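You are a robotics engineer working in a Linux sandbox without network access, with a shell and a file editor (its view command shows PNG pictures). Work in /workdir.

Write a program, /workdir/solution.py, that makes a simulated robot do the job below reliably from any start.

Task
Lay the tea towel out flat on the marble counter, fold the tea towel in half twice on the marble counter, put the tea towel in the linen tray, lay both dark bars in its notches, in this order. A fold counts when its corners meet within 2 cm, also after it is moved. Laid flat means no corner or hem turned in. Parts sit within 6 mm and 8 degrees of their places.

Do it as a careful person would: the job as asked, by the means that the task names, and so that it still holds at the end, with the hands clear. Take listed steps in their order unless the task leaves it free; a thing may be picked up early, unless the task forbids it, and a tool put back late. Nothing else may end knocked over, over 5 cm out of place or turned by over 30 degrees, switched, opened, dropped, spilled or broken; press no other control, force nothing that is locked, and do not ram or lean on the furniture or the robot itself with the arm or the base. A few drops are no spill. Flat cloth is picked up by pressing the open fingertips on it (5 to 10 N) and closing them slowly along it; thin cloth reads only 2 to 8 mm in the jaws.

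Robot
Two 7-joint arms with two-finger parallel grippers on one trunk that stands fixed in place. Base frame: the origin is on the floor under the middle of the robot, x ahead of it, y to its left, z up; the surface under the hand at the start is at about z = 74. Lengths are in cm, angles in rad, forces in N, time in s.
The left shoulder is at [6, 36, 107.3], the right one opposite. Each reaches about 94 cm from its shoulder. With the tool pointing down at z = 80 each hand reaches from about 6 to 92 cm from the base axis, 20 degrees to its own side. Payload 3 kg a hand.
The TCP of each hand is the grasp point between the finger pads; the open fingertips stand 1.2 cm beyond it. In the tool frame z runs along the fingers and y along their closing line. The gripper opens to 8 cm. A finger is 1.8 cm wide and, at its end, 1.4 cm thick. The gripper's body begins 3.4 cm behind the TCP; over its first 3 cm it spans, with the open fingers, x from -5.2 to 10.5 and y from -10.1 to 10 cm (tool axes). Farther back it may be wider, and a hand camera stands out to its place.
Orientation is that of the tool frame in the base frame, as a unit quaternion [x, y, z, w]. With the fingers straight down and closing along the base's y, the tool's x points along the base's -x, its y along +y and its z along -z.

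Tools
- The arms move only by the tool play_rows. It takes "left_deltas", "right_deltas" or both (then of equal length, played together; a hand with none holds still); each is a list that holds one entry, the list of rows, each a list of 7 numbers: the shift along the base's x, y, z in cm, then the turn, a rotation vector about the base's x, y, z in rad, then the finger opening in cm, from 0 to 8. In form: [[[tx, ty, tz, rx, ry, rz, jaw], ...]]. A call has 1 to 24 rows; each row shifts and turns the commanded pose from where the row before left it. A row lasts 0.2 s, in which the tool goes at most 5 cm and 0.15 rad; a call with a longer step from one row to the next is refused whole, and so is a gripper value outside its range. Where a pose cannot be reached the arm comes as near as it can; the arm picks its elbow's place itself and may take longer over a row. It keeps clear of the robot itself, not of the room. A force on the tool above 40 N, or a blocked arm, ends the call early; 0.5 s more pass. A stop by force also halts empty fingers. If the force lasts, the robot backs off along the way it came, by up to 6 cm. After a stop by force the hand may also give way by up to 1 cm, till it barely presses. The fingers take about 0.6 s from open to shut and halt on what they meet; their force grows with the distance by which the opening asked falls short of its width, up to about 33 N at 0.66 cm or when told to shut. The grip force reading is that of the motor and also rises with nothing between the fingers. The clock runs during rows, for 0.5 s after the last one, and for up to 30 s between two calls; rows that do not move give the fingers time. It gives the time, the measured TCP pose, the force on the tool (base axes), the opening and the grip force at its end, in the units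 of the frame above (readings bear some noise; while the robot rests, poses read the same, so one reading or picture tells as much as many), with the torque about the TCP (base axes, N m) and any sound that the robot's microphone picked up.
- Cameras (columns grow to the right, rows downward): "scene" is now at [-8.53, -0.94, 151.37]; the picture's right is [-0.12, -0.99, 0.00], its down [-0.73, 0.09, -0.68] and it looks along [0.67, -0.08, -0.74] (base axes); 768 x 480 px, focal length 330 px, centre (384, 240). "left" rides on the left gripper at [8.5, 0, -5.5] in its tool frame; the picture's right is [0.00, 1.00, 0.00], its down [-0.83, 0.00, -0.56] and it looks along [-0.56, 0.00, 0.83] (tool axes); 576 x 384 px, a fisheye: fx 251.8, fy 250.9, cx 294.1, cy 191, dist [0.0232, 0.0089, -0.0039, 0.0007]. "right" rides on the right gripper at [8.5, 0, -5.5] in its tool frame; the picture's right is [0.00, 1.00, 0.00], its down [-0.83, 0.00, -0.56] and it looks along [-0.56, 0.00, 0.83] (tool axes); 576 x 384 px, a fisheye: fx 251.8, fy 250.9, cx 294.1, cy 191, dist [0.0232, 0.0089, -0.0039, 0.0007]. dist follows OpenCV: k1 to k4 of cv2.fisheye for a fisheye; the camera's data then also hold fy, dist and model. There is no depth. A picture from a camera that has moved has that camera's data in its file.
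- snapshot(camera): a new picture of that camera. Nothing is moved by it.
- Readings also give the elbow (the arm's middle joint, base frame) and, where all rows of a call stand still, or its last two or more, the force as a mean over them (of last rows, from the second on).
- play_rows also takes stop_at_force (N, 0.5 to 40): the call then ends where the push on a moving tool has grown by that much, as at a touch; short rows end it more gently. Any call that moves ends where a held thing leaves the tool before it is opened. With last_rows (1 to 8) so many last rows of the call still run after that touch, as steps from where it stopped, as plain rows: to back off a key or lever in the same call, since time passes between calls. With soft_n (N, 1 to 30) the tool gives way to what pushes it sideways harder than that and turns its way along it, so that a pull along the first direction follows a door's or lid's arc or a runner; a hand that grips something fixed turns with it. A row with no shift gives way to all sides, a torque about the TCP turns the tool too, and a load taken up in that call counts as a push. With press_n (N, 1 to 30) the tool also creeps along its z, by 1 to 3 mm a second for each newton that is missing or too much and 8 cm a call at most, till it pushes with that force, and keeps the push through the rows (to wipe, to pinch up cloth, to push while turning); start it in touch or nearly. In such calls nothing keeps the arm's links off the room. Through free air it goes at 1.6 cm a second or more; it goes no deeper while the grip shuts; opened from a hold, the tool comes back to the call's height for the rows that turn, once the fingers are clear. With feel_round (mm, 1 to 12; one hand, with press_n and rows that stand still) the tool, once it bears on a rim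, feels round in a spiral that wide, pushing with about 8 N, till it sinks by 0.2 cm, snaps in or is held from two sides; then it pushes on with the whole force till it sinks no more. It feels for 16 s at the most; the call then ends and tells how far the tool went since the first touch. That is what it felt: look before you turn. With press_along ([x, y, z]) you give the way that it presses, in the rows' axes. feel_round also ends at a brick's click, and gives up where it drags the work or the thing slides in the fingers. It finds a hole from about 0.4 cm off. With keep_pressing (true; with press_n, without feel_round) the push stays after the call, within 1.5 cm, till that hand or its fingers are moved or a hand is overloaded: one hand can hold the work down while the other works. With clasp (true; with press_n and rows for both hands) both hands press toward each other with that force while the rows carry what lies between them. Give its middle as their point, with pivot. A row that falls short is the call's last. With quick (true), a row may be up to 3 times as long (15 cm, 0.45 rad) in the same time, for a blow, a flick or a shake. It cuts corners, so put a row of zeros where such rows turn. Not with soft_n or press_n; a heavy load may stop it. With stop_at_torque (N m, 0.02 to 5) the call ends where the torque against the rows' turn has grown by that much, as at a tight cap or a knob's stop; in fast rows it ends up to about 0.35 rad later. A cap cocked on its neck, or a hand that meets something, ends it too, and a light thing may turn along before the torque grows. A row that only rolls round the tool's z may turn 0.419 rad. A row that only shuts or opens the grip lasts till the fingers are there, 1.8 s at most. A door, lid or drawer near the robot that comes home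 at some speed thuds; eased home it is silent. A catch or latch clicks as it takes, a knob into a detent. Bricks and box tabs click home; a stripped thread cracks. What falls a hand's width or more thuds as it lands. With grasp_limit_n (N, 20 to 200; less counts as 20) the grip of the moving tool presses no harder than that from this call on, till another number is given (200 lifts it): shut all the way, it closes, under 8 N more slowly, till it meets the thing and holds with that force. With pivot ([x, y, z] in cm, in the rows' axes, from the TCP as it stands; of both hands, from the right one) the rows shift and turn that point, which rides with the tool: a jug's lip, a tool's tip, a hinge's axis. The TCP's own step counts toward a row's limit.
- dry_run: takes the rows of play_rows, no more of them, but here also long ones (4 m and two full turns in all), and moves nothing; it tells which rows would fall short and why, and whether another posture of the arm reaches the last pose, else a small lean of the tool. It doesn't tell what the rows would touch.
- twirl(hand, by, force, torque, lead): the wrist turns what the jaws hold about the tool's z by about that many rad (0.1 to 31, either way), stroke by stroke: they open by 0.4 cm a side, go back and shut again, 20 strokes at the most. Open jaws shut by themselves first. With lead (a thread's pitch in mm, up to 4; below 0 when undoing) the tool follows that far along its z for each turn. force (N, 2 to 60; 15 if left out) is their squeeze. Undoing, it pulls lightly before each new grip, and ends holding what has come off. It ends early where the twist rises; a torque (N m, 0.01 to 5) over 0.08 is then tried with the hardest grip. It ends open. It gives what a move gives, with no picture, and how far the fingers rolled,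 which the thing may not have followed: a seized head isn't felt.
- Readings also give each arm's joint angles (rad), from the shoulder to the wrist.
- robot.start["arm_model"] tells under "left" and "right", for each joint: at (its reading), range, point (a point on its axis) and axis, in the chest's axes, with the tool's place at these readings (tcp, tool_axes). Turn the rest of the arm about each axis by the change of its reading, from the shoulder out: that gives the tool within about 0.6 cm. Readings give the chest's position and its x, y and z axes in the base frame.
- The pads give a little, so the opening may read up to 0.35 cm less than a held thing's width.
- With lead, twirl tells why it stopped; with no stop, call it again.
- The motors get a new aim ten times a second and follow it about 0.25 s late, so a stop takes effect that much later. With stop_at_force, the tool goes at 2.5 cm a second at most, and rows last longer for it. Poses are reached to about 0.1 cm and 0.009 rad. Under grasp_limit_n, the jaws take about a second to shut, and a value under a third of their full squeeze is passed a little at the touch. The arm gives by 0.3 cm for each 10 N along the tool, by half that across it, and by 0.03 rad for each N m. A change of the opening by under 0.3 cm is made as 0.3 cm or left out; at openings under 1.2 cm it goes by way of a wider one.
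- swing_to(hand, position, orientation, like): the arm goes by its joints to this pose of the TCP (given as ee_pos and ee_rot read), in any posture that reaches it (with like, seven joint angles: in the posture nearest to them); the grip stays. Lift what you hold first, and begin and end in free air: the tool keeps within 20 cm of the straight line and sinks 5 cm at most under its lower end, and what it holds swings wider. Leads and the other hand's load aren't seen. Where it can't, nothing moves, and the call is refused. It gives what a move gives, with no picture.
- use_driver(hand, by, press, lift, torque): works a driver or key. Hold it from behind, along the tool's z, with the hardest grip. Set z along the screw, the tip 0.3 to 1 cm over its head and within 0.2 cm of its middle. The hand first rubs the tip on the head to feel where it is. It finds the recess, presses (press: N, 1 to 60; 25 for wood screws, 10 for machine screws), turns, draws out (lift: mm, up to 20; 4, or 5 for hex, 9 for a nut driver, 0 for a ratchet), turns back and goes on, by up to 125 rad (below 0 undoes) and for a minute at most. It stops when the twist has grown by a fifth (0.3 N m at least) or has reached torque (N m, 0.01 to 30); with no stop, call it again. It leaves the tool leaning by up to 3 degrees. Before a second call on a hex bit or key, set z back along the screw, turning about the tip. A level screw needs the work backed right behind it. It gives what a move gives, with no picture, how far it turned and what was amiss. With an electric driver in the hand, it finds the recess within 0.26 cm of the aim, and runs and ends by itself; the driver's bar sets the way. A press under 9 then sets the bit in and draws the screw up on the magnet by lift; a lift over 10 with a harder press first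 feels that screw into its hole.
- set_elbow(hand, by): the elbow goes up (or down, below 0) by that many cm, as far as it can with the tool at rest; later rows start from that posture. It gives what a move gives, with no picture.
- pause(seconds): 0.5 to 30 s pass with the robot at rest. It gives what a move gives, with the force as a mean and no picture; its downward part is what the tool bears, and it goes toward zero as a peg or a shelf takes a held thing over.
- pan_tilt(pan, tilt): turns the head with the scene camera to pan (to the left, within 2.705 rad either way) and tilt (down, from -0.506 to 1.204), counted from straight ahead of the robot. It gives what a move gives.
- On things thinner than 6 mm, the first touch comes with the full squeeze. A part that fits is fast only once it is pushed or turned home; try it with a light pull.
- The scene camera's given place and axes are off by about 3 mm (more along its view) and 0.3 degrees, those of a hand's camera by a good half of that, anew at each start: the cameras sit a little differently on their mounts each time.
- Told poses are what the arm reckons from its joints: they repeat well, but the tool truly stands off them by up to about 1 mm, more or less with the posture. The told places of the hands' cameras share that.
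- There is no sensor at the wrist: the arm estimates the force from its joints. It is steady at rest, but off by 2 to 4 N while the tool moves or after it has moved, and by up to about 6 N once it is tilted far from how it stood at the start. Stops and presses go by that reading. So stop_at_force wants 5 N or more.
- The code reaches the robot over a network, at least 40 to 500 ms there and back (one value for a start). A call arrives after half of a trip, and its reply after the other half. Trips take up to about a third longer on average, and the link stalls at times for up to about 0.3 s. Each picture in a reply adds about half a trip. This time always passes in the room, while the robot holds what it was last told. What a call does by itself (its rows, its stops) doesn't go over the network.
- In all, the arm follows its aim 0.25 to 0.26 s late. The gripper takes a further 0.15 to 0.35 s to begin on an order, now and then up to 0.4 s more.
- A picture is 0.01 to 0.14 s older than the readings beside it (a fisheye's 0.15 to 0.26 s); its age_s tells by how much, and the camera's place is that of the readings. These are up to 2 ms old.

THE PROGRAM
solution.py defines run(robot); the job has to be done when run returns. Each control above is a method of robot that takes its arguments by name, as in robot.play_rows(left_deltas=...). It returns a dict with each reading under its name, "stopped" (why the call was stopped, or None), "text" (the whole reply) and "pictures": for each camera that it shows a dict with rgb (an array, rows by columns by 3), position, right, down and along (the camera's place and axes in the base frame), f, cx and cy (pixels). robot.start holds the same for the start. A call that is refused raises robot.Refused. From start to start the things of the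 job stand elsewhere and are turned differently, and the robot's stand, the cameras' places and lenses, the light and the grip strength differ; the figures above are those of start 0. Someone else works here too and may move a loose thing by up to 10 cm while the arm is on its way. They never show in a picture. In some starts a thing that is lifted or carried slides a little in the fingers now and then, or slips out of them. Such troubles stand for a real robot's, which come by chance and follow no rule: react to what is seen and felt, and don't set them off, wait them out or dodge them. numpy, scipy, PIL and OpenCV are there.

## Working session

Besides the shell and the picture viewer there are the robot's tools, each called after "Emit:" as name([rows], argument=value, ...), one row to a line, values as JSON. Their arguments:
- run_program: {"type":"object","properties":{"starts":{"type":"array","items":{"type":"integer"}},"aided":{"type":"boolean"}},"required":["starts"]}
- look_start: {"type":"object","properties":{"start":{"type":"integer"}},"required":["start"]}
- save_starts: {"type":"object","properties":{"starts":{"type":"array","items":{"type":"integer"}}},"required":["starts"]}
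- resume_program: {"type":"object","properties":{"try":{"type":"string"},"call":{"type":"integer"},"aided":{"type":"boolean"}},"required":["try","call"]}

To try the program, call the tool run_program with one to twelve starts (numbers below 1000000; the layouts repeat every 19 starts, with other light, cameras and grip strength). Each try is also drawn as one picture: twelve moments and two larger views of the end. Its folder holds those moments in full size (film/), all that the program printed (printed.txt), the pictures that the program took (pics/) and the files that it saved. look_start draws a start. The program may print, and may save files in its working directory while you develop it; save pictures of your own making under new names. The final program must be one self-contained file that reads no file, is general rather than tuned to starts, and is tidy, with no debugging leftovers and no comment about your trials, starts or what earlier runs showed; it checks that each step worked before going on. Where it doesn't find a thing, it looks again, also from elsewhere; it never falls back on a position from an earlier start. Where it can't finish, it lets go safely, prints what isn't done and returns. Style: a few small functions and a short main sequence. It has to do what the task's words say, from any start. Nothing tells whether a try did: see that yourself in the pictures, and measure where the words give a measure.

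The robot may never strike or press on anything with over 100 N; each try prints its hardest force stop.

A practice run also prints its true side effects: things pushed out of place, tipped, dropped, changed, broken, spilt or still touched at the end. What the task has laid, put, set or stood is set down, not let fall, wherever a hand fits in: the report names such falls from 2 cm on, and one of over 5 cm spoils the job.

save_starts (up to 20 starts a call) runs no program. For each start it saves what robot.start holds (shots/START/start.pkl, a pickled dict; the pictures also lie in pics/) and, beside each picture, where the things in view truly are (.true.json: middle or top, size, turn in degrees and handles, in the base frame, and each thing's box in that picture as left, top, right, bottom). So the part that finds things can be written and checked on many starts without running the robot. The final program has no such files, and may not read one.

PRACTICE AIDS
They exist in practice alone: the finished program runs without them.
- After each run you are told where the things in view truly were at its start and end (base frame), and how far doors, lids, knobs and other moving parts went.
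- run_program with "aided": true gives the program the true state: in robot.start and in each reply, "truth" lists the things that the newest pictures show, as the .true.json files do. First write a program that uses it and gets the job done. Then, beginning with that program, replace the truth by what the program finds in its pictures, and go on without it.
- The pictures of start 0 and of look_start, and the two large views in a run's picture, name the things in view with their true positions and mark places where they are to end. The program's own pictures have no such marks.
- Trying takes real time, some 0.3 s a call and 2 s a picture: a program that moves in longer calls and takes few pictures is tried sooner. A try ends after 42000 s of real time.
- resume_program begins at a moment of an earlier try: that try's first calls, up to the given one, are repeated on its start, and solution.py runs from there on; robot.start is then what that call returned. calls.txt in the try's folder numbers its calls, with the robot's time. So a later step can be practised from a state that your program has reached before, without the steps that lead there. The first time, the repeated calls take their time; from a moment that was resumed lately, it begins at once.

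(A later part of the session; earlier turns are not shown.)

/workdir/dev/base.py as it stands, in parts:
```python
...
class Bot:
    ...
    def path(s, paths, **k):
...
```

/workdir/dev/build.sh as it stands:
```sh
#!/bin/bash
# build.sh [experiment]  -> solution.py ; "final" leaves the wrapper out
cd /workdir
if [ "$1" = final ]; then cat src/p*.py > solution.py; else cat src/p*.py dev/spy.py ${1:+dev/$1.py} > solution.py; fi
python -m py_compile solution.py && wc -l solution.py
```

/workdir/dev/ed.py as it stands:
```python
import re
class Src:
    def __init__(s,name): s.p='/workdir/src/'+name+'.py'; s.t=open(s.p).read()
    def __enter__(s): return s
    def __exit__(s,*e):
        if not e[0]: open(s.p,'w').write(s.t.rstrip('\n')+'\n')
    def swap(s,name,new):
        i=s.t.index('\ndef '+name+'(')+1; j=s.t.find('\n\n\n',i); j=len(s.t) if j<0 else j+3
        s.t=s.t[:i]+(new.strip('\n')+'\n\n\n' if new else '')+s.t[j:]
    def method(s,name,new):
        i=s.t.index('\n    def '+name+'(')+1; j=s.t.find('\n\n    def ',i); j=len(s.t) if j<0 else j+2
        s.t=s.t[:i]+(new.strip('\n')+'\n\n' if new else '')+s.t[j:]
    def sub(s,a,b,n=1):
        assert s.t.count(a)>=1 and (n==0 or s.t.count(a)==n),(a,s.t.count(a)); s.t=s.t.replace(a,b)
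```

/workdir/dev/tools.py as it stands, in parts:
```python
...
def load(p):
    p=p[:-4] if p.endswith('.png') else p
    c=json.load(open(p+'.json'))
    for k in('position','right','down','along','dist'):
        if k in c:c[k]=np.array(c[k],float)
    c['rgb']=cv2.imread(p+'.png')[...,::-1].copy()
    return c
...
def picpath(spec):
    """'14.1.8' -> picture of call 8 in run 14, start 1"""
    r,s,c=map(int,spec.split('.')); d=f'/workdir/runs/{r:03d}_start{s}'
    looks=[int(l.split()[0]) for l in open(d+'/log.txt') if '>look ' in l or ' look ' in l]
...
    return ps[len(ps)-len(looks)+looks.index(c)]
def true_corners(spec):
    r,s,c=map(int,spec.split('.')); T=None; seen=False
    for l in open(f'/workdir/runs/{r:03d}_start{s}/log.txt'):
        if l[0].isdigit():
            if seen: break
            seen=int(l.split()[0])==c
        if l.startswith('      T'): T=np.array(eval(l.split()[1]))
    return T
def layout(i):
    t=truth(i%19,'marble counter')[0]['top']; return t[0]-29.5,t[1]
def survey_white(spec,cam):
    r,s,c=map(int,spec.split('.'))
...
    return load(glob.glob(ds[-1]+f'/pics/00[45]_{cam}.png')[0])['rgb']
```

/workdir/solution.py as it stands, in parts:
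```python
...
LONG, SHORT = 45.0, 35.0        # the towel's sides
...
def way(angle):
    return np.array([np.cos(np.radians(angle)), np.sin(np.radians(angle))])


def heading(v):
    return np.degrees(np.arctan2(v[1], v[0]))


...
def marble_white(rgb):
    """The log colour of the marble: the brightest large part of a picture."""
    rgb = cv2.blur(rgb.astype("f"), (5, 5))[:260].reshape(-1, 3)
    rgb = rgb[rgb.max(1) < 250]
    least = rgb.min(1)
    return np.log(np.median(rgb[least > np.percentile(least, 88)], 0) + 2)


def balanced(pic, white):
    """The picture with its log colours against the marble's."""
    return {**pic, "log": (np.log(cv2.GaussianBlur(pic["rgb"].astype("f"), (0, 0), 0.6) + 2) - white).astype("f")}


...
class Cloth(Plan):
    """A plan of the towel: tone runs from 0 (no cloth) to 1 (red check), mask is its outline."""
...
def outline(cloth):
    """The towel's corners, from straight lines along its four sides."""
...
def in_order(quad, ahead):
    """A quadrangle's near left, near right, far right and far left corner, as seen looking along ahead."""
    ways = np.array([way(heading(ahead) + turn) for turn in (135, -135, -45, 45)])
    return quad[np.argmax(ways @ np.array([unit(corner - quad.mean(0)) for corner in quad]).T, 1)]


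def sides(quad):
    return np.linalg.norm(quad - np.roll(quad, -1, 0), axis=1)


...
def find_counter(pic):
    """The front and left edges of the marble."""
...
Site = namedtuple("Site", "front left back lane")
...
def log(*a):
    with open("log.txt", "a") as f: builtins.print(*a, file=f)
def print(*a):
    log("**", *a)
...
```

View /workdir/v/a.png

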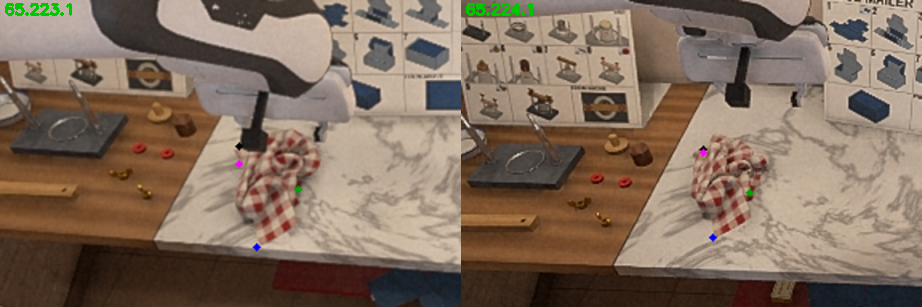

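Emit:
run_program(starts=[229,230,231,232,233,234,235,236,238,239,240,241], aided=true)

```text
start 229: the program ran to its end; ended at 211 s after 105 calls; force stops 0; side effects: none; picture: runs/066_start229/film.png
truly, at the start (base frame, cm): tea towel middle [62.6, 39.8, 76.1], its own corners [[47.0, 38.2, 74.1], [60.8, 33.1, 74.1], [70.7, 48.0, 74.1], [62.8, 39.2, 79.0]], 21% lying open; marble counter top [64.9, 1.0, 74.0], turned 90.0 degrees; linen tray top [63.5, -37.0, 74.8], turned -90.0 degrees; dark bar middle [41.1, -30.3, 74.8], turned -88.0 degrees; dark bar middle [45.9, -35.5, 74.8], turned -91.0 degrees; mailer leaflet middle [78.6, 12.9, 88.7], turned -93.0 degrees; linen tray middle [63.5, -37.0, 76.3], turned -90.0 degrees; wing nut middle [45.0, 57.5, 75.2], turned -120.0 degrees; pusher block middle [64.0, 57.5, 75.8], turned -90.0 degrees
truly, at the end (base frame, cm): tea towel middle [41.5, 8.0, 74.1], its own corners [[31.0, 6.9, 68.2], [31.7, 7.2, 68.5], [32.7, 6.9, 67.8], [31.0, 7.3, 68.8]], 25% lying open; marble counter top [64.9, 1.0, 74.0], turned 90.0 degrees; linen tray top [63.5, -37.0, 74.8], turned -90.0 degrees; dark bar middle [41.1, -30.3, 74.8], turned -88.0 degrees; dark bar middle [45.9, -35.5, 74.8], turned -91.0 degrees; wing nut middle [45.0, 57.5, 75.2], turned -120.0 degrees; thick washer middle [56.5, 58.5, 74.4], turned -90.0 degrees; wing nut middle [49.5, 64.5, 75.2], turned -70.0 degrees; linen tray middle [63.5, -37.0, 76.3], turned -90.0 degrees; pusher block middle [64.0, 57.5, 75.8], turned -90.0 degrees; thick washer middle [57.5, 65.0, 74.4], turned -90.0 degrees; follower disc middle [68.0, 65.0, 75.8], turned -90.0 degrees
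truly, parts that move: blue mailer left inner wall turns from 90 (shut) to 0 (open) degrees: -0 at the start, -0 to -0 on the way, -0 at the end; blue mailer left outer wall turns from 90 (shut) to 0 (open) degrees: -0 at the start, -0 to -0 on the way, -0 at the end; blue mailer left front ear turns from 90 (shut) to 0 (open) degrees: -0 at the start, -0 to -0 on the way, -0 at the end; blue mailer front wall turns from 90 (shut) to 0 (open) degrees: 0 at the start, 0 to 0 on the way, 0 at the end

start 230: the program ran to its end; ended at 266 s after 118 calls; force stops 0; side effects: none; picture: runs/066_start230/film.png
truly, at the start (base frame, cm): tea towel middle [63.0, 27.7, 75.9], its own corners [[47.1, 24.6, 74.1], [60.1, 20.2, 74.1], [71.7, 35.6, 74.1], [67.3, 35.7, 74.7]], 21% lying open; marble counter top [70.0, -4.0, 74.0], turned 90.0 degrees; linen tray top [68.5, -42.0, 74.8], turned -90.0 degrees; dark bar middle [45.6, -32.1, 74.8], turned -95.0 degrees; dark bar middle [50.4, -37.3, 74.8], turned -91.0 degrees; linen tray middle [68.5, -42.0, 76.3], turned -90.0 degrees; mailer leaflet middle [86.4, -1.4, 88.7], turned -93.0 degrees
truly, at the end (base frame, cm): tea towel middle [47.1, 2.5, 74.1], its own corners [[35.9, 1.5, 69.2], [37.7, 1.5, 68.7], [38.5, 1.5, 68.5], [35.9, 1.9, 69.9]], 25% lying open; marble counter top [70.0, -4.0, 74.0], turned 90.0 degrees; linen tray top [68.5, -42.0, 74.8], turned -90.0 degrees; dark bar middle [45.6, -32.1, 74.8], turned -95.0 degrees; dark bar middle [50.4, -37.3, 74.8], turned -91.0 degrees; wing nut middle [50.0, 52.5, 75.2], turned -120.0 degrees; thick washer middle [61.5, 53.5, 74.4], turned -90.0 degrees; linen tray middle [68.5, -42.0, 76.3], turned -90.0 degrees; wing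 nut middle [54.5, 59.5, 75.2], turned -70.0 degrees; pusher block middle [69.0, 52.5, 75.8], turned -90.0 degrees; thick washer middle [62.5, 60.0, 74.4], turned -90.0 degrees; follower disc middle [73.0, 60.0, 75.8], turned -90.0 degrees
truly, parts that move: blue mailer left front ear turns from 90 (shut) to 0 (open) degrees: -0 at the start, -0 to -0 on the way, -0 at the end; blue mailer front wall turns from 90 (shut) to 0 (open) degrees: 0 at the start, 0 to 0 on the way, 0 at the end; blue mailer right front ear turns from 90 (shut) to 0 (open) degrees: -0 at the start, -0 to -0 on the way, -0 at the end; blue mailer right outer wall turns from 90 (shut) to 0 (open) degrees: -0 at the start, -0 to -0 on the way, -0 at the end; blue mailer right inner wall turns from 90 (shut) to 0 (open) degrees: -0 at the start, -0 to -0 on the way, -0 at the end

start 231: the program ran to its end; ended at 215 s after 105 calls; force stops 0; side effects: none; picture: runs/066_start231/film.png
truly, at the start (base frame, cm): tea towel middle [62.3, 28.4, 76.2], its own corners [[47.6, 22.1, 74.1], [62.6, 21.6, 74.1], [68.8, 38.5, 74.1], [63.6, 25.6, 79.7]], 22% lying open; marble counter top [70.0, -9.0, 74.0], turned 90.0 degrees; linen tray top [68.5, -47.0, 74.8], turned -90.0 degrees; dark bar middle [43.6, -43.6, 74.8], turned -92.0 degrees; dark bar middle [49.4, -45.6, 74.8], turned -79.0 degrees; mailer leaflet middle [87.4, -3.2, 88.7], turned -86.0 degrees; linen tray middle [68.5, -47.0, 76.3], turned -90.0 degrees; grounds drawer middle [51.4, -72.8, 76.3], turned -90.0 degrees
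truly, at the end (base frame, cm): tea towel middle [46.7, -1.7, 74.1], its own corners [[36.7, -3.2, 68.1], [37.8, -2.3, 68.4], [38.3, -2.4, 68.1], [35.7, -2.5, 69.1]], 25% lying open; marble counter top [70.0, -9.0, 74.0], turned 90.0 degrees; linen tray top [68.5, -47.0, 74.8], turned -90.0 degrees; dark bar middle [43.6, -43.6, 74.8], turned -92.0 degrees; dark bar middle [49.4, -45.6, 74.8], turned -79.0 degrees; wing nut middle [50.0, 47.5, 75.2], turned -120.0 degrees; thick washer middle [61.5, 48.5, 74.4], turned -90.0 degrees; wing nut middle [54.5, 54.5, 75.2], turned -70.0 degrees; linen tray middle [68.5, -47.0, 76.3], turned -90.0 degrees; pusher block middle [69.0, 47.5, 75.8], turned -90.0 degrees; thick washer middle [62.5, 55.0, 74.4], turned -90.0 degrees; follower disc middle [73.0, 55.0, 75.8], turned -90.0 degrees

start 232: the program ran to its end; ended at 620 s after 262 calls; force stops 0; side effects: none; picture: runs/066_start232/film.png
truly, at the start (base frame, cm): tea towel middle [65.4, 37.1, 75.9], its own corners [[49.2, 35.3, 74.1], [64.2, 30.4, 74.1], [74.0, 45.8, 74.1], [70.2, 41.0, 75.1]], 23% lying open; marble counter top [70.0, -4.0, 74.0], turned 90.0 degrees; linen tray top [68.5, -42.0, 74.8], turned -90.0 degrees; dark bar middle [46.2, -42.7, 74.8], turned -90.0 degrees; dark bar middle [51.3, -41.4, 74.8], turned -88.0 degrees; mailer leaflet middle [87.5, -2.2, 88.7], turned -99.0 degrees; linen tray middle [68.5, -42.0, 76.3], turned -90.0 degrees; pusher block middle [69.0, 52.5, 75.8], turned -90.0 degrees
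truly, at the end (base frame, cm): tea towel middle [66.4, 16.1, 74.5], its own corners [[74.8, 45.2, 74.2], [53.6, 8.3, 77.7], [71.2, -8.2, 75.3], [49.6, 21.2, 74.1]], 50% lying open; marble counter top [70.0, -4.0, 74.0], turned 90.0 degrees; linen tray top [68.5, -42.0, 74.8], turned -90.0 degrees; dark bar middle [46.2, -42.7, 74.8], turned -90.0 degrees; dark bar middle [51.3, -41.4, 74.8], turned -88.0 degrees; wing nut middle [50.0, 52.5, 75.2], turned -120.0 degrees; thick washer middle [61.5, 53.5, 74.4], turned -90.0 degrees; wing nut middle [54.5, 59.5, 75.2], turned -70.0 degrees; linen tray middle [68.5, -42.0, 76.3], turned -90.0 degrees; pusher block middle [69.0, 52.5, 75.8], turned -90.0 degrees; thick washer middle [62.5, 60.0, 74.4], turned -90.0 degrees; follower disc middle [73.0, 60.0, 75.8], turned -90.0 degrees
truly, parts that move: blue mailer left front ear turns from 90 (shut) to 0 (open) degrees: -0 at the start, -0 to -0 on the way, -0 at the end; blue mailer front wall turns from 90 (shut) to 0 (open) degrees: 0 at the start, 0 to 0 on the way, 0 at the end; blue mailer right front ear turns from 90 (shut) to 0 (open) degrees: -0 at the start, -0 to -0 on the way, -0 at the end

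start 233: the program ran to its end; ended at 224 s after 112 calls; force stops 0; side effects: none; picture: runs/066_start233/film.png
truly, at the start (base frame, cm): tea towel middle [70.6, 23.6, 76.0], its own corners [[55.2, 24.0, 74.1], [67.8, 17.2, 74.1], [82.7, 29.5, 74.1], [75.1, 29.5, 75.4]], 21% lying open; marble counter top [75.0, -9.0, 74.0], turned 90.0 degrees; linen tray top [73.5, -47.0, 74.8], turned -90.0 degrees; dark bar middle [50.3, -46.6, 74.8], turned -90.0 degrees; dark bar middle [55.4, -50.1, 74.8], turned 94.0 degrees; linen tray middle [73.5, -47.0, 76.3], turned -90.0 degrees; mailer leaflet middle [93.9, 4.0, 88.7], turned -86.0 degrees
truly, at the end (base frame, cm): tea towel middle [51.6, -1.9, 74.1], its own corners [[41.1, -4.3, 68.5], [42.6, -2.7, 68.2], [42.8, -2.8, 67.6], [41.0, -2.7, 69.4]], 25% lying open; marble counter top [75.0, -9.0, 74.0], turned 90.0 degrees; linen tray top [73.5, -47.0, 74.8], turned -90.0 degrees; dark bar middle [50.3, -46.6, 74.8], turned -90.0 degrees; dark bar middle [55.4, -50.1, 74.8], turned 94.0 degrees; wing nut middle [55.0, 47.5, 75.2], turned -120.0 degrees; thick washer middle [66.5, 48.5, 74.4], turned -90.0 degrees; wing nut middle [59.5, 54.5, 75.2], turned -70.0 degrees; linen tray middle [73.5, -47.0, 76.3], turned -90.0 degrees; pusher block middle [74.0, 47.5, 75.8], turned -90.0 degrees; thick washer middle [67.5, 55.0, 74.4], turned -90.0 degrees; follower disc middle [78.0, 55.0, 75.8], turned -90.0 degrees
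truly, parts that move: blue mailer left front ear turns from 90 (shut) to 0 (open) degrees: -0 at the start, -0 to -0 on the way, -0 at the end; blue mailer left outer wall turns from 90 (shut) to 0 (open) degrees: -0 at the start, -0 to -0 on the way, -0 at the end; blue mailer front wall turns from 90 (shut) to 0 (open) degrees: -0 at the start, -0 to -0 on the way, -0 at the end; blue mailer right front ear turns from 90 (shut) to 0 (open) degrees: -0 at the start, -0 to -0 on the way, -0 at the end; blue mailer right outer wall turns from 90 (shut) to 0 (open) degrees: -0 at the start, -0 to -0 on the way, -0 at the end; blue mailer right inner wall turns from 90 (shut) to 0 (open) degrees: -0 at the start, -0 to -0 on the way, -0 at the end

start 234: the program ran to its end; ended at 620 s after 273 calls; force stops 0; side effects: none; picture: runs/066_start234/film.png
truly, at the start (base frame, cm): tea towel middle [59.9, 17.5, 75.9], its own corners [[44.7, 15.0, 74.1], [59.5, 10.9, 74.2], [68.0, 27.4, 74.1], [58.7, 15.3, 80.3]], 20% lying open; marble counter top [70.0, -14.0, 74.0], turned 90.0 degrees; linen tray top [68.5, -52.0, 74.8], turned -90.0 degrees; dark bar middle [44.4, -49.2, 74.8], turned -87.0 degrees; dark bar middle [49.7, -51.8, 74.8], turned -95.0 degrees; linen tray middle [68.5, -52.0, 76.3], turned -90.0 degrees; wing nut middle [50.0, 42.5, 75.2], turned -120.0 degrees; mailer leaflet middle [86.4, -7.9, 88.7], turned -98.0 degrees; thick washer middle [61.5, 43.5, 74.4], turned -90.0 degrees; pusher block middle [69.0, 42.5, 75.8], turned -90.0 degrees
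truly, at the end (base frame, cm): tea towel middle [47.6, -2.1, 74.2], its own corners [[37.9, -3.1, 68.6], [36.5, -2.2, 70.9], [37.2, -2.5, 69.6], [37.9, -3.0, 69.4]], 25% lying open; marble counter top [70.0, -14.0, 74.0], turned 90.0 degrees; linen tray top [68.5, -52.0, 74.8], turned -90.0 degrees; dark bar middle [44.4, -49.2, 74.8], turned -87.0 degrees; dark bar middle [49.7, -51.8, 74.8], turned -95.0 degrees; wing nut middle [50.0, 42.5, 75.2], turned -120.0 degrees; thick washer middle [61.5, 43.5, 74.4], turned -90.0 degrees; wing nut middle [54.5, 49.5, 75.2], turned -70.0 degrees; pusher block middle [69.0, 42.5, 75.8], turned -90.0 degrees; thick washer middle [62.5, 50.0, 74.4], turned -90.0 degrees; linen tray middle [68.5, -52.0, 76.3], turned -90.0 degrees; follower disc middle [73.0, 50.0, 75.8], turned -90.0 degrees; press bar middle [48.5, 65.0, 74.9], turned -88.0 degrees
truly, parts that move: blue mailer left front ear turns from 90 (shut) to 0 (open) degrees: -0 at the start, -0 to -0 on the way, -0 at the end

start 235: the program ran to its end; ended at 323 s after 165 calls; force stops 0; side effects: none; picture: runs/066_start235/film.png
truly, at the start (base frame, cm): tea towel middle [57.1, 19.9, 76.0], its own corners [[41.4, 24.2, 74.1], [53.5, 14.0, 74.1], [69.8, 21.6, 74.1], [62.9, 31.0, 74.1]], 24% lying open; marble counter top [60.0, -14.0, 74.0], turned 90.0 degrees; linen tray top [58.5, -52.0, 74.8], turned -90.0 degrees; dark bar middle [34.4, -50.7, 74.8], turned -100.0 degrees; dark bar middle [40.2, -51.5, 74.8], turned -90.0 degrees; linen tray middle [58.5, -52.0, 76.3], turned -90.0 degrees
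truly, at the end (base frame, cm): tea towel middle [36.9, -2.2, 74.1], its own corners [[26.0, -3.6, 69.0], [28.7, -3.4, 68.3], [27.9, -3.6, 68.2], [27.4, -3.1, 69.1]], 25% lying open; marble counter top [60.0, -14.0, 74.0], turned 90.0 degrees; linen tray top [58.5, -52.0, 74.8], turned -90.0 degrees; dark bar middle [34.4, -50.7, 74.8], turned -100.0 degrees; dark bar middle [40.2, -51.5, 74.8], turned -90.0 degrees; wing nut middle [40.0, 42.5, 75.2], turned -120.0 degrees; thick washer middle [51.5, 43.5, 74.4], turned -90.0 degrees; wing nut middle [44.5, 49.5, 75.2], turned -70.0 degrees; pusher block middle [59.0, 42.5, 75.8], turned -90.0 degrees; thick washer middle [52.5, 50.0, 74.4], turned -90.0 degrees; linen tray middle [58.5, -52.0, 76.3], turned -90.0 degrees; follower disc middle [63.0, 50.0, 75.8], turned -90.0 degrees; press bar middle [38.5, 65.0, 74.9], turned -88.0 degrees
truly, parts that move: blue mailer left front ear turns from 90 (shut) to 0 (open) degrees: -0 at the start, -0 to -0 on the way, -0 at the end; blue mailer front wall turns from 90 (shut) to 0 (open) degrees: 0 at the start, 0 to 0 on the way, 0 at the end

start 236: the program ran to its end; ended at 218 s after 105 calls; force stops 0; side effects: none; picture: runs/066_start236/film.png
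truly, at the start (base frame, cm): tea towel middle [64.1, 29.7, 76.4], its own corners [[49.0, 34.8, 74.1], [59.4, 24.3, 74.2], [76.2, 32.4, 74.1], [62.6, 24.4, 78.0]], 20% lying open; marble counter top [70.0, -4.0, 74.0], turned 90.0 degrees; linen tray top [68.5, -42.0, 74.8], turned -90.0 degrees; dark bar middle [44.0, -40.4, 74.8], turned -94.0 degrees; dark bar middle [50.0, -38.5, 74.8], turned -91.0 degrees; mailer leaflet middle [83.2, 5.2, 88.7], turned -91.0 degrees; linen tray middle [68.5, -42.0, 76.3], turned -90.0 degrees; wing nut middle [50.0, 52.5, 75.2], turned -120.0 degrees; thick washer middle [61.5, 53.5, 74.4], turned -90.0 degrees; grounds drawer middle [51.4, -67.8, 76.3], turned -90.0 degrees; pusher block middle [69.0, 52.5, 75.8], turned -90.0 degrees
truly, at the end (base frame, cm): tea towel middle [46.6, 3.2, 74.1], its own corners [[36.1, 1.5, 68.3], [37.8, 2.5, 68.1], [38.1, 2.4, 67.7], [35.9, 2.9, 69.3]], 25% lying open; marble counter top [70.0, -4.0, 74.0], turned 90.0 degrees; linen tray top [68.5, -42.0, 74.8], turned -90.0 degrees; dark bar middle [44.0, -40.4, 74.8], turned -94.0 degrees; dark bar middle [50.0, -38.5, 74.8], turned -91.0 degrees; wing nut middle [50.0, 52.5, 75.2], turned -120.0 degrees; thick washer middle [61.5, 53.5, 74.4], turned -90.0 degrees; linen tray middle [68.5, -42.0, 76.3], turned -90.0 degrees; wing nut middle [54.5, 59.5, 75.2], turned -70.0 degrees; pusher block middle [69.0, 52.5, 75.8], turned -90.0 degrees; thick washer middle [62.5, 60.0, 74.4], turned -90.0 degrees; follower disc middle [73.0, 60.0, 75.8], turned -90.0 degrees
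truly, parts that move: blue mailer left inner wall turns from 90 (shut) to 0 (open) degrees: -0 at the start, -0 to -0 on the way, -0 at the end; blue mailer left outer wall turns from 90 (shut) to 0 (open) degrees: -0 at the start, -0 to -0 on the way, -0 at the end; blue mailer left front ear turns from 90 (shut) to 0 (open) degrees: -0 at the start, -0 to -0 on the way, -0 at the end; blue mailer front wall turns from 90 (shut) to 0 (open) degrees: 0 at the start, 0 to 0 on the way, 0 at the end

start 238: the program ran to its end; ended at 224 s after 105 calls; force stops 0; side effects: none; picture: runs/066_start238/film.png
truly, at the start (base frame, cm): tea towel middle [63.6, 40.9, 75.9], its own corners [[47.8, 39.8, 74.1], [59.6, 34.5, 74.1], [73.6, 47.7, 74.1], [64.0, 47.9, 74.3]], 23% lying open; marble counter top [74.9, 1.0, 74.0], turned 90.0 degrees; linen tray top [73.5, -37.0, 74.8], turned -90.0 degrees; dark bar middle [47.9, -31.1, 74.8], turned -93.0 degrees; dark bar middle [55.3, -25.5, 74.8], turned 82.0 degrees; linen tray middle [73.5, -37.0, 76.3], turned -90.0 degrees
truly, at the end (base frame, cm): tea towel middle [51.4, 8.1, 74.0], its own corners [[40.8, 6.8, 68.3], [42.6, 6.7, 68.1], [42.7, 6.6, 67.6], [41.1, 7.2, 69.0]], 25% lying open; marble counter top [74.9, 1.0, 74.0], turned 90.0 degrees; linen tray top [73.5, -37.0, 74.8], turned -90.0 degrees; dark bar middle [47.9, -31.1, 74.8], turned -93.0 degrees; dark bar middle [55.3, -25.5, 74.8], turned 82.0 degrees; wing nut middle [55.0, 57.5, 75.2], turned -120.0 degrees; thick washer middle [66.5, 58.5, 74.4], turned -90.0 degrees; wing nut middle [59.5, 64.5, 75.2], turned -70.0 degrees; linen tray middle [73.5, -37.0, 76.3], turned -90.0 degrees; pusher block middle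 [74.0, 57.5, 75.8], turned -90.0 degrees; thick washer middle [67.5, 65.0, 74.4], turned -90.0 degrees; follower disc middle [78.0, 65.0, 75.8], turned -90.0 degrees
truly, parts that move: blue mailer front wall turns from 90 (shut) to 0 (open) degrees: 0 at the start, 0 to 0 on the way, 0 at the end; blue mailer right front ear turns from 90 (shut) to 0 (open) degrees: -0 at the start, -0 to -0 on the way, -0 at the end; blue mailer right outer wall turns from 90 (shut) to 0 (open) degrees: -0 at the start, -0 to -0 on the way, -0 at the end; blue mailer right inner wall turns from 90 (shut) to 0 (open) degrees: -0 at the start, -0 to -0 on the way, -0 at the end

start 239: the program ran to its end; ended at 229 s after 105 calls; force stops 0; side effects: none; picture: runs/066_start239/film.png
truly, at the start (base frame, cm): tea towel middle [64.5, 23.9, 76.0], its own corners [[48.5, 22.6, 74.1], [63.2, 17.3, 74.1], [74.0, 31.6, 74.1], [65.2, 24.5, 80.3]], 22% lying open; marble counter top [70.0, -14.0, 74.0], turned 90.0 degrees; linen tray top [68.5, -52.0, 74.8], turned -90.0 degrees; dark bar middle [44.5, -38.0, 74.8], turned 82.0 degrees; dark bar middle [49.6, -50.7, 74.8], turned -90.0 degrees; linen tray middle [68.5, -52.0, 76.3], turned -90.0 degrees; pusher block middle [69.0, 42.5, 75.8], turned -90.0 degrees; thick washer middle [61.5, 43.5, 74.4], turned -90.0 degrees; mailer leaflet middle [93.7, -24.3, 88.7], turned -90.0 degrees; wing nut middle [50.0, 42.5, 75.2], turned -120.0 degrees; follower disc middle [73.0, 50.0, 75.8], turned -90.0 degrees
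truly, at the end (base frame, cm): tea towel middle [47.2, -1.3, 74.2], its own corners [[36.5, -3.6, 69.0], [37.7, -1.8, 69.4], [38.5, -1.9, 69.0], [35.6, -2.1, 69.8]], 25% lying open; marble counter top [70.0, -14.0, 74.0], turned 90.0 degrees; linen tray top [68.5, -52.0, 74.8], turned -90.0 degrees; dark bar middle [44.5, -38.0, 74.8], turned 82.0 degrees; dark bar middle [49.6, -50.7, 74.8], turned -90.0 degrees; wing nut middle [50.0, 42.5, 75.2], turned -120.0 degrees; thick washer middle [61.5, 43.5, 74.4], turned -90.0 degrees; wing nut middle [54.5, 49.5, 75.2], turned -70.0 degrees; pusher block middle [69.0, 42.5, 75.8], turned -90.0 degrees; thick washer middle [62.5, 50.0, 74.4], turned -90.0 degrees; linen tray middle [68.5, -52.0, 76.3], turned -90.0 degrees; follower disc middle [73.0, 50.0, 75.8], turned -90.0 degrees; press bar middle [48.5, 65.0, 74.9], turned -88.0 degrees
truly, parts that move: blue mailer left front ear turns from 90 (shut) to 0 (open) degrees: -0 at the start, -0 to -0 on the way, -0 at the end; blue mailer front wall turns from 90 (shut) to 0 (open) degrees: 0 at the start, 0 to 0 on the way, 0 at the end; blue mailer right front ear turns from 90 (shut) to 0 (open) degrees: -0 at the start, -0 to -0 on the way, -0 at the end; blue mailer right outer wall turns from 90 (shut) to 0 (open) degrees: -0 at the start, -0 to -0 on the way, -0 at the end; blue mailer right inner wall turns from 90 (shut) to 0 (open) degrees: -0 at the start, -0 to -0 on the way, -0 at the end

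start 240: the program ran to its end; ended at 253 s after 110 calls; force stops 0; side effects: none; picture: runs/066_start240/film.png
truly, at the start (base frame, cm): tea towel middle [59.9, 36.0, 76.1], its own corners [[44.1, 34.7, 74.1], [58.9, 29.5, 74.1], [69.5, 43.6, 74.1], [64.8, 41.6, 75.9]], 23% lying open; marble counter top [69.9, 1.0, 74.0], turned 90.0 degrees; linen tray top [68.5, -37.0, 74.8], turned -90.0 degrees; dark bar middle [44.8, -37.4, 74.8], turned -93.0 degrees; dark bar middle [51.1, -37.2, 74.8], turned -95.0 degrees; linen tray middle [68.5, -37.0, 76.3], turned -90.0 degrees
truly, at the end (base frame, cm): tea towel middle [46.9, 8.4, 74.1], its own corners [[36.7, 7.1, 68.4], [37.3, 7.4, 68.6], [37.7, 7.2, 68.3], [35.9, 7.9, 69.4]], 25% lying open; marble counter top [69.9, 1.0, 74.0], turned 90.0 degrees; linen tray top [68.5, -37.0, 74.8], turned -90.0 degrees; dark bar middle [44.8, -37.4, 74.8], turned -93.0 degrees; dark bar middle [51.1, -37.2, 74.8], turned -95.0 degrees; wing nut middle [50.0, 57.5, 75.2], turned -120.0 degrees; thick washer middle [61.5, 58.5, 74.4], turned -90.0 degrees; wing nut middle [54.5, 64.5, 75.2], turned -70.0 degrees; linen tray middle [68.5, -37.0, 76.3], turned -90.0 degrees; pusher block middle [69.0, 57.5, 75.8], turned -90.0 degrees; thick washer middle [62.5, 65.0, 74.4], turned -90.0 degrees; follower disc middle [73.0, 65.0, 75.8], turned -90.0 degrees
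truly, parts that move: blue mailer front wall turns from 90 (shut) to 0 (open) degrees: 0 at the start, 0 to 0 on the way, 0 at the end; blue mailer right front ear turns from 90 (shut) to 0 (open) degrees: -0 at the start, -0 to -0 on the way, -0 at the end

start 241: the program ran to its end; ended at 244 s after 114 calls; force stops 0; side effects: none; picture: runs/066_start241/film.png
truly, at the start (base frame, cm): tea towel middle [67.9, 36.0, 76.0], its own corners [[52.7, 33.6, 74.1], [67.1, 29.3, 74.1], [78.0, 43.3, 74.1], [72.1, 41.9, 76.0]], 21% lying open; marble counter top [79.9, 1.0, 74.0], turned 90.0 degrees; linen tray top [78.5, -37.0, 74.8], turned -90.0 degrees; dark bar middle [55.4, -30.2, 74.8], turned -90.0 degrees; dark bar middle [60.0, -37.9, 74.8], turned -91.0 degrees; linen tray middle [78.5, -37.0, 76.3], turned -90.0 degrees; wing nut middle [60.0, 57.5, 75.2], turned -120.0 degrees
truly, at the end (base frame, cm): tea towel middle [57.3, 8.7, 74.2], its own corners [[45.7, 6.9, 69.7], [46.2, 7.7, 69.9], [48.1, 7.2, 68.8], [45.6, 8.6, 70.6]], 26% lying open; marble counter top [79.9, 1.0, 74.0], turned 90.0 degrees; linen tray top [78.5, -37.0, 74.8], turned -90.0 degrees; dark bar middle [55.4, -30.2, 74.8], turned -90.0 degrees; dark bar middle [60.0, -37.9, 74.8], turned -91.0 degrees; wing nut middle [60.0, 57.5, 75.2], turned -120.0 degrees; thick washer middle [71.5, 58.5, 74.4], turned -90.0 degrees; wing nut middle [64.5, 64.5, 75.2], turned -70.0 degrees; pusher block middle [79.0, 57.5, 75.8], turned -90.0 degrees; linen tray middle [78.5, -37.0, 76.3], turned -90.0 degrees; thick washer middle [72.5, 65.0, 74.4], turned -90.0 degrees; follower disc middle [83.0, 65.0, 75.8], turned -90.0 degrees
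truly, parts that move: blue mailer left front ear turns from 90 (shut) to 0 (open) degrees: -0 at the start, -0 to -0 on the way, -0 at the end; blue mailer front wall turns from 90 (shut) to 0 (open) degrees: 0 at the start, 0 to 0 on the way, 0 at the end
```

```bash
cd /workdir && for d in runs/066_*; do mkdir -p keep/$(basename $d); cp -r $d/pics keep/$(basename $d)/; done; python dev/story.py 66 60 | cut -c1-330; grep -A60 "check_folded>see_pack>view>see_cloth" runs/066_start236/log.txt | sed 's/ J[lr]\[[^]]*\]//g' | cut -c1-170 | head -60
```

```text
s229 [211] 19:Lc0(2,0.23) ~ 29tail:Rc2(2,0.74) △ 43:Rc1(1,0.47) LAY U0.77@54(0.98) U0.69@62(0.98) F1 67:L0.47R0.35 F2 pack79=1.5 STOW pack86=1.6 pack93=1.6 pack100=2.0 {towel is out of shape} {towel is not folded and in the tray, and no bar is laid}
s230 [266] 19:Lc0(1,0.2) ~ 29tail:Rc2(4,0.59) △ 43:Rc1(2,0.26) LAY U1.60@54(0.99) SMOOTH U0.55@67(0.99) U0.56@75(0.98) F1 80:L0.36R0.23 F2 pack92=1.1 STOW pack99=1.7 pack106=2.4 pack113=3.0 {towel is out of shape} {towel is not folded and in the tray, and no bar is laid}
s231 [215] 19:Lc0(1,0.23) ~ 29tail:Rc2(6,0.23) △ 43:Rc1(2,0.26) LAY U0.91@54(0.99) U0.70@62(0.97) F1 67:L0.4R0.23 F2 pack79=1.5 STOW pack86=2.1 pack93=2.8 pack100=2.8 {towel is out of shape} {towel is not folded and in the tray, and no bar is laid}
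s232 [620] 19:Lc0(2,0.42) ~ 29tail:Rc2(4,0.46) △ !30: the held thing left t {stopped in row 3 (right hand): the held thing left the tool} FLAP 54:Lc2(5,0.34) ~ ~ 69tail:Rc2(1,0.58) △ 87:Lc3(2,0.55) ~ 97tail:Rc1(2,0.76) △ 117:Lc0(1,0.36) ~ 127tail:Rc2(4,0.51) △ 147:Lc3(1,0.29) ~ 157tail:Rc1(1,0.89) △ 177:Lc0(2,0.3) ~ 187tail:Rc2(
s233 [224] 19:Lc0(2,0.29) ~ 29tail:Rc2(4,0.39) △ 43:Rc1(2,0.26) LAY U0.58@54(0.99) U0.54@62(0.99) F1 67:L0.52R0.52 F2 pack79=1.8 STOW pack86=2.1 pack93=2.3 pack100=2.5 pack107=2.5 {towel is out of shape} {towel is not folded and in the tray, and no bar is laid}
s234 [620] 21:Lc3(7,0.35) ~ ~ 36tail:Rc1(2,0.29) △ 56:Lc2(2,0.22) ~ 66tail:Rc0(3,0.26) △ under 86:Lc3(2,0.26) ~ ~ 101tail:Rc0(9,0.64) △ FLAP 123:Lc0(4,0.77) ~ ~ 139tail:Rc3(4,0.83) △ 157:Lc1(2,0.22) ~ 167tail:Rc3(1,0.38) △ 187:Lc2(1,0.32) ~ 197tail:Rc0(2,0.61) △ 211:Rc3(2,0.35) LAY U1.28@222(0.98) U1.26@230(0.98) F1 235:L0.22R0.
s235 [323] DRAW 24:Lc0(2,0.28) ~ 34tail:Rc2(2,0.2) △ DRAW 59:Lc3(1,0.31) ~ 69tail:Rc1(4,0.48) △ 83:Rc2(2,0.25) LAY U1.31@94(0.99) SMOOTH U1.09@107(0.99) U1.07@115(0.98) F1 120:L0.42R0.48 F2 pack132=1.5 STOW pack139=2.9 pack146=2.8 pack153=2.7 pack160=2.8 {towel is out of shape} {towel is not folded and in the tray, and no bar is
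s236 [218] 19:Lc0(2,0.27) ~ 29tail:Rc2(2,0.19) △ 43:Rc1(2,0.23) LAY U0.64@54(0.98) U0.65@62(0.99) F1 67:L0.27R0.23 F2 pack79=1.7 STOW pack86=2.2 pack93=2.6 pack100=2.8 {towel is out of shape} {towel is not folded and in the tray, and no bar is laid}
s238 [224] 19:Lc0(2,0.23) ~ 29tail:Rc2(2,0.36) △ 43:Rc1(2,0.34) LAY U0.95@54(0.97) U0.90@62(0.97) F1 67:L0.21R0.27 F2 pack79=1.8 STOW pack86=2.0 pack93=2.3 pack100=2.2 {towel is out of shape} {towel is not folded and in the tray, and no bar is laid}
s239 [229] 19:Lc0(2,0.51) ~ 29tail:Rc2(2,0.84) △ 43:Rc1(1,0.24) LAY U0.80@54(0.98) U0.77@62(0.97) F1 67:L0.6R0.3 F2 pack79=1.9 STOW pack86=2.2 pack93=2.7 pack100=3.0 {towel is out of shape} {towel is not folded and in the tray, and no bar is laid}
s240 [253] DRAW 24:Lc0(1,0.23) ~ 34tail:Rc2(3,0.34) △ 48:Rc1(2,0.23) LAY U0.75@59(0.98) U0.62@67(0.99) F1 72:L0.34R0.49 F2 pack84=1.7 STOW pack91=1.8 pack98=1.8 pack105=2.2 {towel is out of shape} {towel is not folded and in the tray, and no bar is laid}
s241 [244] 19:Lc0(1,0.0) 23:Lc0(1,0.25) ~ 33tail:Rc2(2,0.0) 37tail:Rc2(3,0.22) △ 51:Rc1(1,0.19) LAY U1.08@63(0.98) U1.00@71(0.99) F1 76:L0.56R0.5 F2 pack88=2.2 STOW pack95=2.8 pack102=3.6 pack109=3.4 {towel is out of shape} {towel is not folded and in the tray, and no bar is laid}
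79 [0] check_folded>see_pack>view>see_cloth>look left
   in_order [[44.9,-10.2],[62.6,-9.5],[62.2,12.1],[44.9,12.4]] sides [17.7,21.7,17.3,22.6]
   fit_pack std 0.030 flaw 0.10
   pack [-0.1,0.9] [-0.6,-0.4]
80 [178] put_in_tray>slide_to_edge>stroke>move L[52.2,-0.8,88.0] F[1,1,2] o8.02
81 [179] put_in_tray>slide_to_edge>stroke>touch_down>move L[52.2,-0.6,80.6] F[-1,0,0] o8.02
82 [181] put_in_tray>slide_to_edge>stroke>touch_down>feel L[52.3,-0.7,76.1] F[0,1,0] o8.02
83 [184] put_in_tray>slide_to_edge>stroke>press L[48.6,3.6,75.6] F[1,0,7] o8.02
      T [[36.4,2.8,74.4],[37.0,3.9,73.6],[37.1,3.7,73.0],[37.2,4.3,75.0]] 0.26 76.1
84 [186] put_in_tray>slide_to_edge>stroke>rise>move L[48.5,3.8,87.6] F[0,1,0] o8.02
      T [[36.4,2.8,74.4],[37.0,3.9,73.5],[37.1,3.7,72.9],[37.2,4.3,75.0]] 0.26 76.1
85 [188] put_in_tray>slide_to_edge>see_pack>view>move L[50.5,3.7,98.6] F[0,1,0] o1.48
86 [0] put_in_tray>slide_to_edge>see_pack>view>see_cloth>look left
   in_order [[38.9,4.8],[47.0,-10.5],[65.2,4.1],[54.1,17.9]] sides [17.3,23.2,17.8,20.0]
87 [190] put_in_tray>slide_to_edge>stroke>move L[50.9,4.6,88.0] F[1,0,1] o8.02
88 [191] put_in_tray>slide_to_edge>stroke>touch_down>move L[51.0,4.4,80.4] F[0,1,0] o8.02
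89 [193] put_in_tray>slide_to_edge>stroke>touch_down>feel L[50.9,4.6,76.2] F[0,1,1] o8.02
90 [196] put_in_tray>slide_to_edge>stroke>press L[48.7,3.7,75.6] F[2,1,10] o8.02
      T [[35.4,1.7,71.2],[36.9,2.8,70.5],[37.1,2.7,70.0],[35.7,3.1,72.2]] 0.26 76.1
91 [197] put_in_tray>slide_to_edge>stroke>rise>move L[48.5,3.8,87.8] F[1,1,0] o8.02
      T [[35.5,1.7,71.2],[36.9,2.8,70.4],[37.1,2.7,70.0],[35.7,3.1,72.2]] 0.26 76.1
92 [199] put_in_tray>slide_to_edge>see_pack>view>move L[50.6,3.7,98.6] F[-1,0,-1] o1.48
93 [0] put_in_tray>slide_to_edge>see_pack>view>see_cloth>look left
   in_order [[38.6,3.8],[44.9,-11.7],[63.1,3.8],[51.3,17.6]] sides [16.8,23.9,18.2,18.7]
94 [201] put_in_tray>slide_to_edge>stroke>move L[50.6,3.8,88.0] F[0,1,-1] o7.98
95 [202] put_in_tray>slide_to_edge>stroke>touch_down>move L[50.6,3.8,80.5] F[0,0,1] o7.98
96 [204] put_in_tray>slide_to_edge>stroke>touch_down>feel L[50.6,3.8,76.2] F[1,1,1] o7.98
97 [207] put_in_tray>slide_to_edge>stroke>press L[48.7,3.7,75.6] F[4,-1,8] o7.98
      T [[36.1,1.4,68.4],[37.8,2.5,68.2],[38.1,2.4,67.8],[36.0,2.9,69.4]] 0.25 76.1
98 [208] put_in_tray>slide_to_edge>stroke>rise>move L[48.5,3.8,87.6] F[-1,0,1] o7.98
      T [[36.1,1.5,68.3],[37.8,2.5,68.1],[38.1,2.4,67.7],[35.9,2.9,69.3]] 0.25 76.1
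99 [210] put_in_tray>slide_to_edge>see_pack>view>move L[50.5,3.7,98.8] F[0,0,0] o1.48
100 [0] put_in_tray>slide_to_edge>see_pack>view>see_cloth>look left
   in_order [[39.4,6.6],[42.2,-12.5],[61.0,3.7],[49.2,17.5]] sides [19.4,24.8,18.2,14.7]
** Starting over with the towel: the towel is out of shape
101 [212] put_down>release>grip>shift L[50.5,3.7,98.7] F[0,0,0] o3.99 R[50.5,-31.2,103.9] F[1,0,1] o4.03
102 [213] put_down>release>rise>move L[50.5,3.7,98.7] F[0,0,0] o3.99 R[50.5,-31.2,103.9] F[1,0,1] o4.03
103 [216] put_down>move L[50.6,38.7,104.0] F[1,0,0] o3.99 R[50.5,-31.2,104.0] F[-1,0,1] o4.03
** Not done: the towel is not folded and in the tray, and no bar is laid
104 [217] release>grip>shift L[50.5,38.8,104.0] F[1,0,0] o3.99 R[50.5,-31.2,104.0] F[-1,0,1] o4.03
105 [218] release>rise>move L[50.5,38.8,104.0] F[1,0,0] o3.99 R[50.5,-31.2,104.0] F[-1,0,1] o4.03
```

```bash
cd /workdir && cat dev/tools.py | head -60; sed -n '/^def pack_outline/,/^def /p;/^def outline/,/^def /p' old/src_054/p1*
```

```text
import cv2,numpy as np,json,pickle,glob,os,sys
def proj(c,P):
    d=np.asarray(P,float)-c['position']
    x,y,z=d@c['right'],d@c['down'],d@c['along']
    if 'dist' in c:
        r=np.maximum(np.hypot(x,y),1e-9);th=np.arctan2(r,z);k=c['dist']
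        td=th*(1+k[0]*th**2+k[1]*th**4+k[2]*th**6+k[3]*th**8)
        return np.stack([c['cx']+c['f']*td*x/r,c['cy']+c['fy']*td*y/r],-1)
    return np.stack([c['cx']+c['f']*x/z,c['cy']+c['f']*y/z],-1)
def load(p):
    p=p[:-4] if p.endswith('.png') else p
    c=json.load(open(p+'.json'))
    for k in('position','right','down','along','dist'):
        if k in c:c[k]=np.array(c[k],float)
    c['rgb']=cv2.imread(p+'.png')[...,::-1].copy()
    return c
def top(c,x0,x1,y0,y1,s,z=74.1):
    X,Y=np.meshgrid(x1-np.arange(int((x1-x0)*s))/s,y1-np.arange(int((y1-y0)*s))/s,indexing='ij')
    uv=proj(c,np.stack([X,Y,np.full_like(X,z)],-1)).astype('f')
    return cv2.remap(c['rgb'][...,::-1].copy(),uv[...,0],uv[...,1],cv2.INTER_CUBIC)
def truth(i,name):
    out=[]
    for c in('scene','left','right'):
        for x in json.load(open(f'/workdir/shots/{i}/pics/000_{c}.true.json'))['things']:
            x.pop('box',None)
            if x['name']==name and x not in out: out.append(x)
    return out
def grid(ims,n):
    h=max(i.shape[0] for i in ims);w=max(i.shape[1] for i in ims)
    ims=[cv2.copyMakeBorder(i,0,h-i.shape[0],0,w-i.shape[1],0) for i in ims]
    while len(ims)%n: ims.append(ims[0]*0)
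    return np.vstack([np.hstack(ims[i:i+n]) for i in range(0,len(ims),n)])
def picpath(spec):
    """'14.1.8' -> picture of call 8 in run 14, start 1"""
    r,s,c=map(int,spec.split('.')); d=f'/workdir/runs/{r:03d}_start{s}'
    looks=[int(l.split()[0]) for l in open(d+'/log.txt') if '>look ' in l or ' look ' in l]
    ps=sorted((p for p in glob.glob(d.replace('/runs/','/keep/')+'/pics/*.png') if not os.path.basename(p).startswith('000')),key=lambda p:int(os.path.basename(p).split('_')[0]))
    return ps[len(ps)-len(looks)+looks.index(c)]
def true_corners(spec):
    r,s,c=map(int,spec.split('.')); T=None; seen=False
    for l in open(f'/workdir/runs/{r:03d}_start{s}/log.txt'):
        if l[0].isdigit():
            if seen: break
            seen=int(l.split()[0])==c
        if l.startswith('      T'): T=np.array(eval(l.split()[1]))
    return T
def layout(i):
    t=truth(i%19,'marble counter')[0]['top']; return t[0]-29.5,t[1]
def survey_white(spec,cam):
    r,s,c=map(int,spec.split('.'))
    ds=[d for d in sorted(glob.glob(f'/workdir/keep/*_start{s}')) if int(os.path.basename(d)[:3])<=r and glob.glob(d+f'/pics/00[45]_{cam}.png')]
    return load(glob.glob(ds[-1]+f'/pics/00[45]_{cam}.png')[0])['rgb']
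def outline(cloth, beyond=0.0):
    """The corners of the folded towel, from straight lines along its four sides where they lie past x = beyond."""
    body = cloth.closed(cloth.mask, 6)
    rim = cloth.points(body & cloth.grown(~body, 0.6))
    box, lines = cv2.boxPoints(cv2.minAreaRect(rim.astype("f"))), []
    for a, b in zip(box, np.roll(box, -1, 0)):
        along, across = ((rim - (a + b) / 2) @ v for v in (unit(b - a), left_of(unit(b - a))))
        side = rim[(np.abs(along) < np.linalg.norm(b - a) / 2 - 2) & (np.abs(across) < 3.5) & (rim[:, 0] > beyond)]
        if len(side) < 20:
            raise Trouble("the towel is out of shape")
        u, v, x, y = cv2.fitLine(side.astype("f"), cv2.DIST_L1, 0, 0.01, 0.001).ravel()
        lines.append([-v, u, v * x - u * y])
    meets = np.cross(lines, np.roll(lines, 1, 0)).astype(float)
    return meets[:, :2] / meets[:, 2:]


def in_order(quad, ahead):
def pack_outline(cloth, inward, side, beyond=0.0):
    """The corners of the twice folded towel, from its open corner on along its long side.

    inward is the rough way from the open corner to the one opposite, side the end that was folded over.
    """
    quad = in_order(outline(cloth, beyond), way(heading(inward) - 52 * side))
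    return check_size(quad[[1, 0, 3, 2]] if side > 0 else quad, LONG / 2, SHORT / 2, 2.5)


def fit_pack(cloth, quad):
```

```bash
cd /workdir && cat > /tmp/e.py <<'EOF'
import sys; sys.path.insert(0,'dev')
from ed import Src
with Src('p1_see') as s:
    s.sub('''def outline(cloth):
    """The towel's corners, from straight lines along its four sides."""''','''def outline(cloth, beyond=0.0):
    """The towel's corners, from straight lines along its four sides where they lie past x = beyond."""''')
    s.sub("(np.abs(across) < 3.5)]","(np.abs(across) < 3.5) & (rim[:, 0] > beyond)]")
with Src('p5_fold') as s:
    s.sub("in_order(outline(cloth), inward), SHORT / 2, LONG / 2, (2.5, 5.5))","in_order(outline(cloth, site.front + 1.2), inward), SHORT / 2, LONG / 2, 2.5)")
EOF
python /tmp/e.py; dev/build.sh final; cat > dev/t_edge.py <<'EOF'
import sys;sys.path.insert(0,'/workdir/dev');sys.path.insert(0,'/workdir')
from tools import *
import solution as S
for d in sorted(glob.glob(f'/workdir/runs/{int(sys.argv[1]):03d}_start*')):
    st=int(d.split('start')[1]); n=0
    for l in open(d+'/log.txt'):
        if l.startswith('   survey'): site=S.Site(*eval(l.split()[1]))
        if 'slide_to_edge' in l and 'see_cloth>look' in l and n<2:
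            n+=1; spec=f'{sys.argv[1]}.{st}.{l.split()[0]}'
            cl=S.Cloth(S.balanced(load(picpath(spec)),S.marble_white(survey_white(spec,'left'))),site,74.7)
            T=true_corners(spec); q=S.in_order(S.outline(cl,site.front+1.2),S.way(38))
            print(spec,np.round(q[0]-(site.front,0),1),np.round(S.sides(q),1),round(S.heading(q[2]-q[0])),np.round(T-(site.front,0,74),1).tolist())
EOF
python dev/t_edge.py 66
cat > dev/t_left.py <<'EOF'
import sys;sys.path.insert(0,'/workdir/dev');sys.path.insert(0,'/workdir')
from tools import *
import solution as S
E=[]
for d in sorted(glob.glob('/workdir/keep/*')):
    st=int(d.split('start')[1]); F,cy=layout(st); p=glob.glob(d+'/pics/001_scene.png')
    if not p: continue
    c=load(p[0]); r=S.find_counter(S.balanced(c,S.marble_white(c['rgb'])))
    e=(r.front-F,r.left-cy-50.5) if r else (99,99); E.append(e)
    if abs(e[0]+1.5)>1.5 or abs(e[1])>1.8: print(d,np.round(e,1))
print(len(E),np.percentile(E,[0,5,50,95,100],axis=0).round(1).T)
EOF
python dev/t_left.py
```

```text
1280 solution.py
66.229.86 [-3.6  8.6] [17.6 22.5 17.3 22.1] 1 [[-4.1, 8.2, 0.1], [-3.3, 8.2, -0.1], [-3.4, 8.1, -1.2], [-3.6, 8.6, 0.3]]
/workdir/keep/053_start92 [-3.2  0.5]
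/workdir/keep/065_start223 [ -1.7 -24. ]
196 [[ -3.2  -2.5  -1.9  -1.2  -0.8]
 [-24.   -0.5   0.5   1.2   1.8]]Traceback (most recent call last):
  File "/workdir/dev/t_edge.py", line 11, in <module>
    T=true_corners(spec); q=S.in_order(S.outline(cl,site.front+1.2),S.way(38))
                                       ~~~~~~~~~^^^^^^^^^^^^^^^^^^^
  File "/workdir/solution.py", line 249, in outline
    raise Trouble("the towel is out of shape")
solution.Trouble: the towel is out of shape
```

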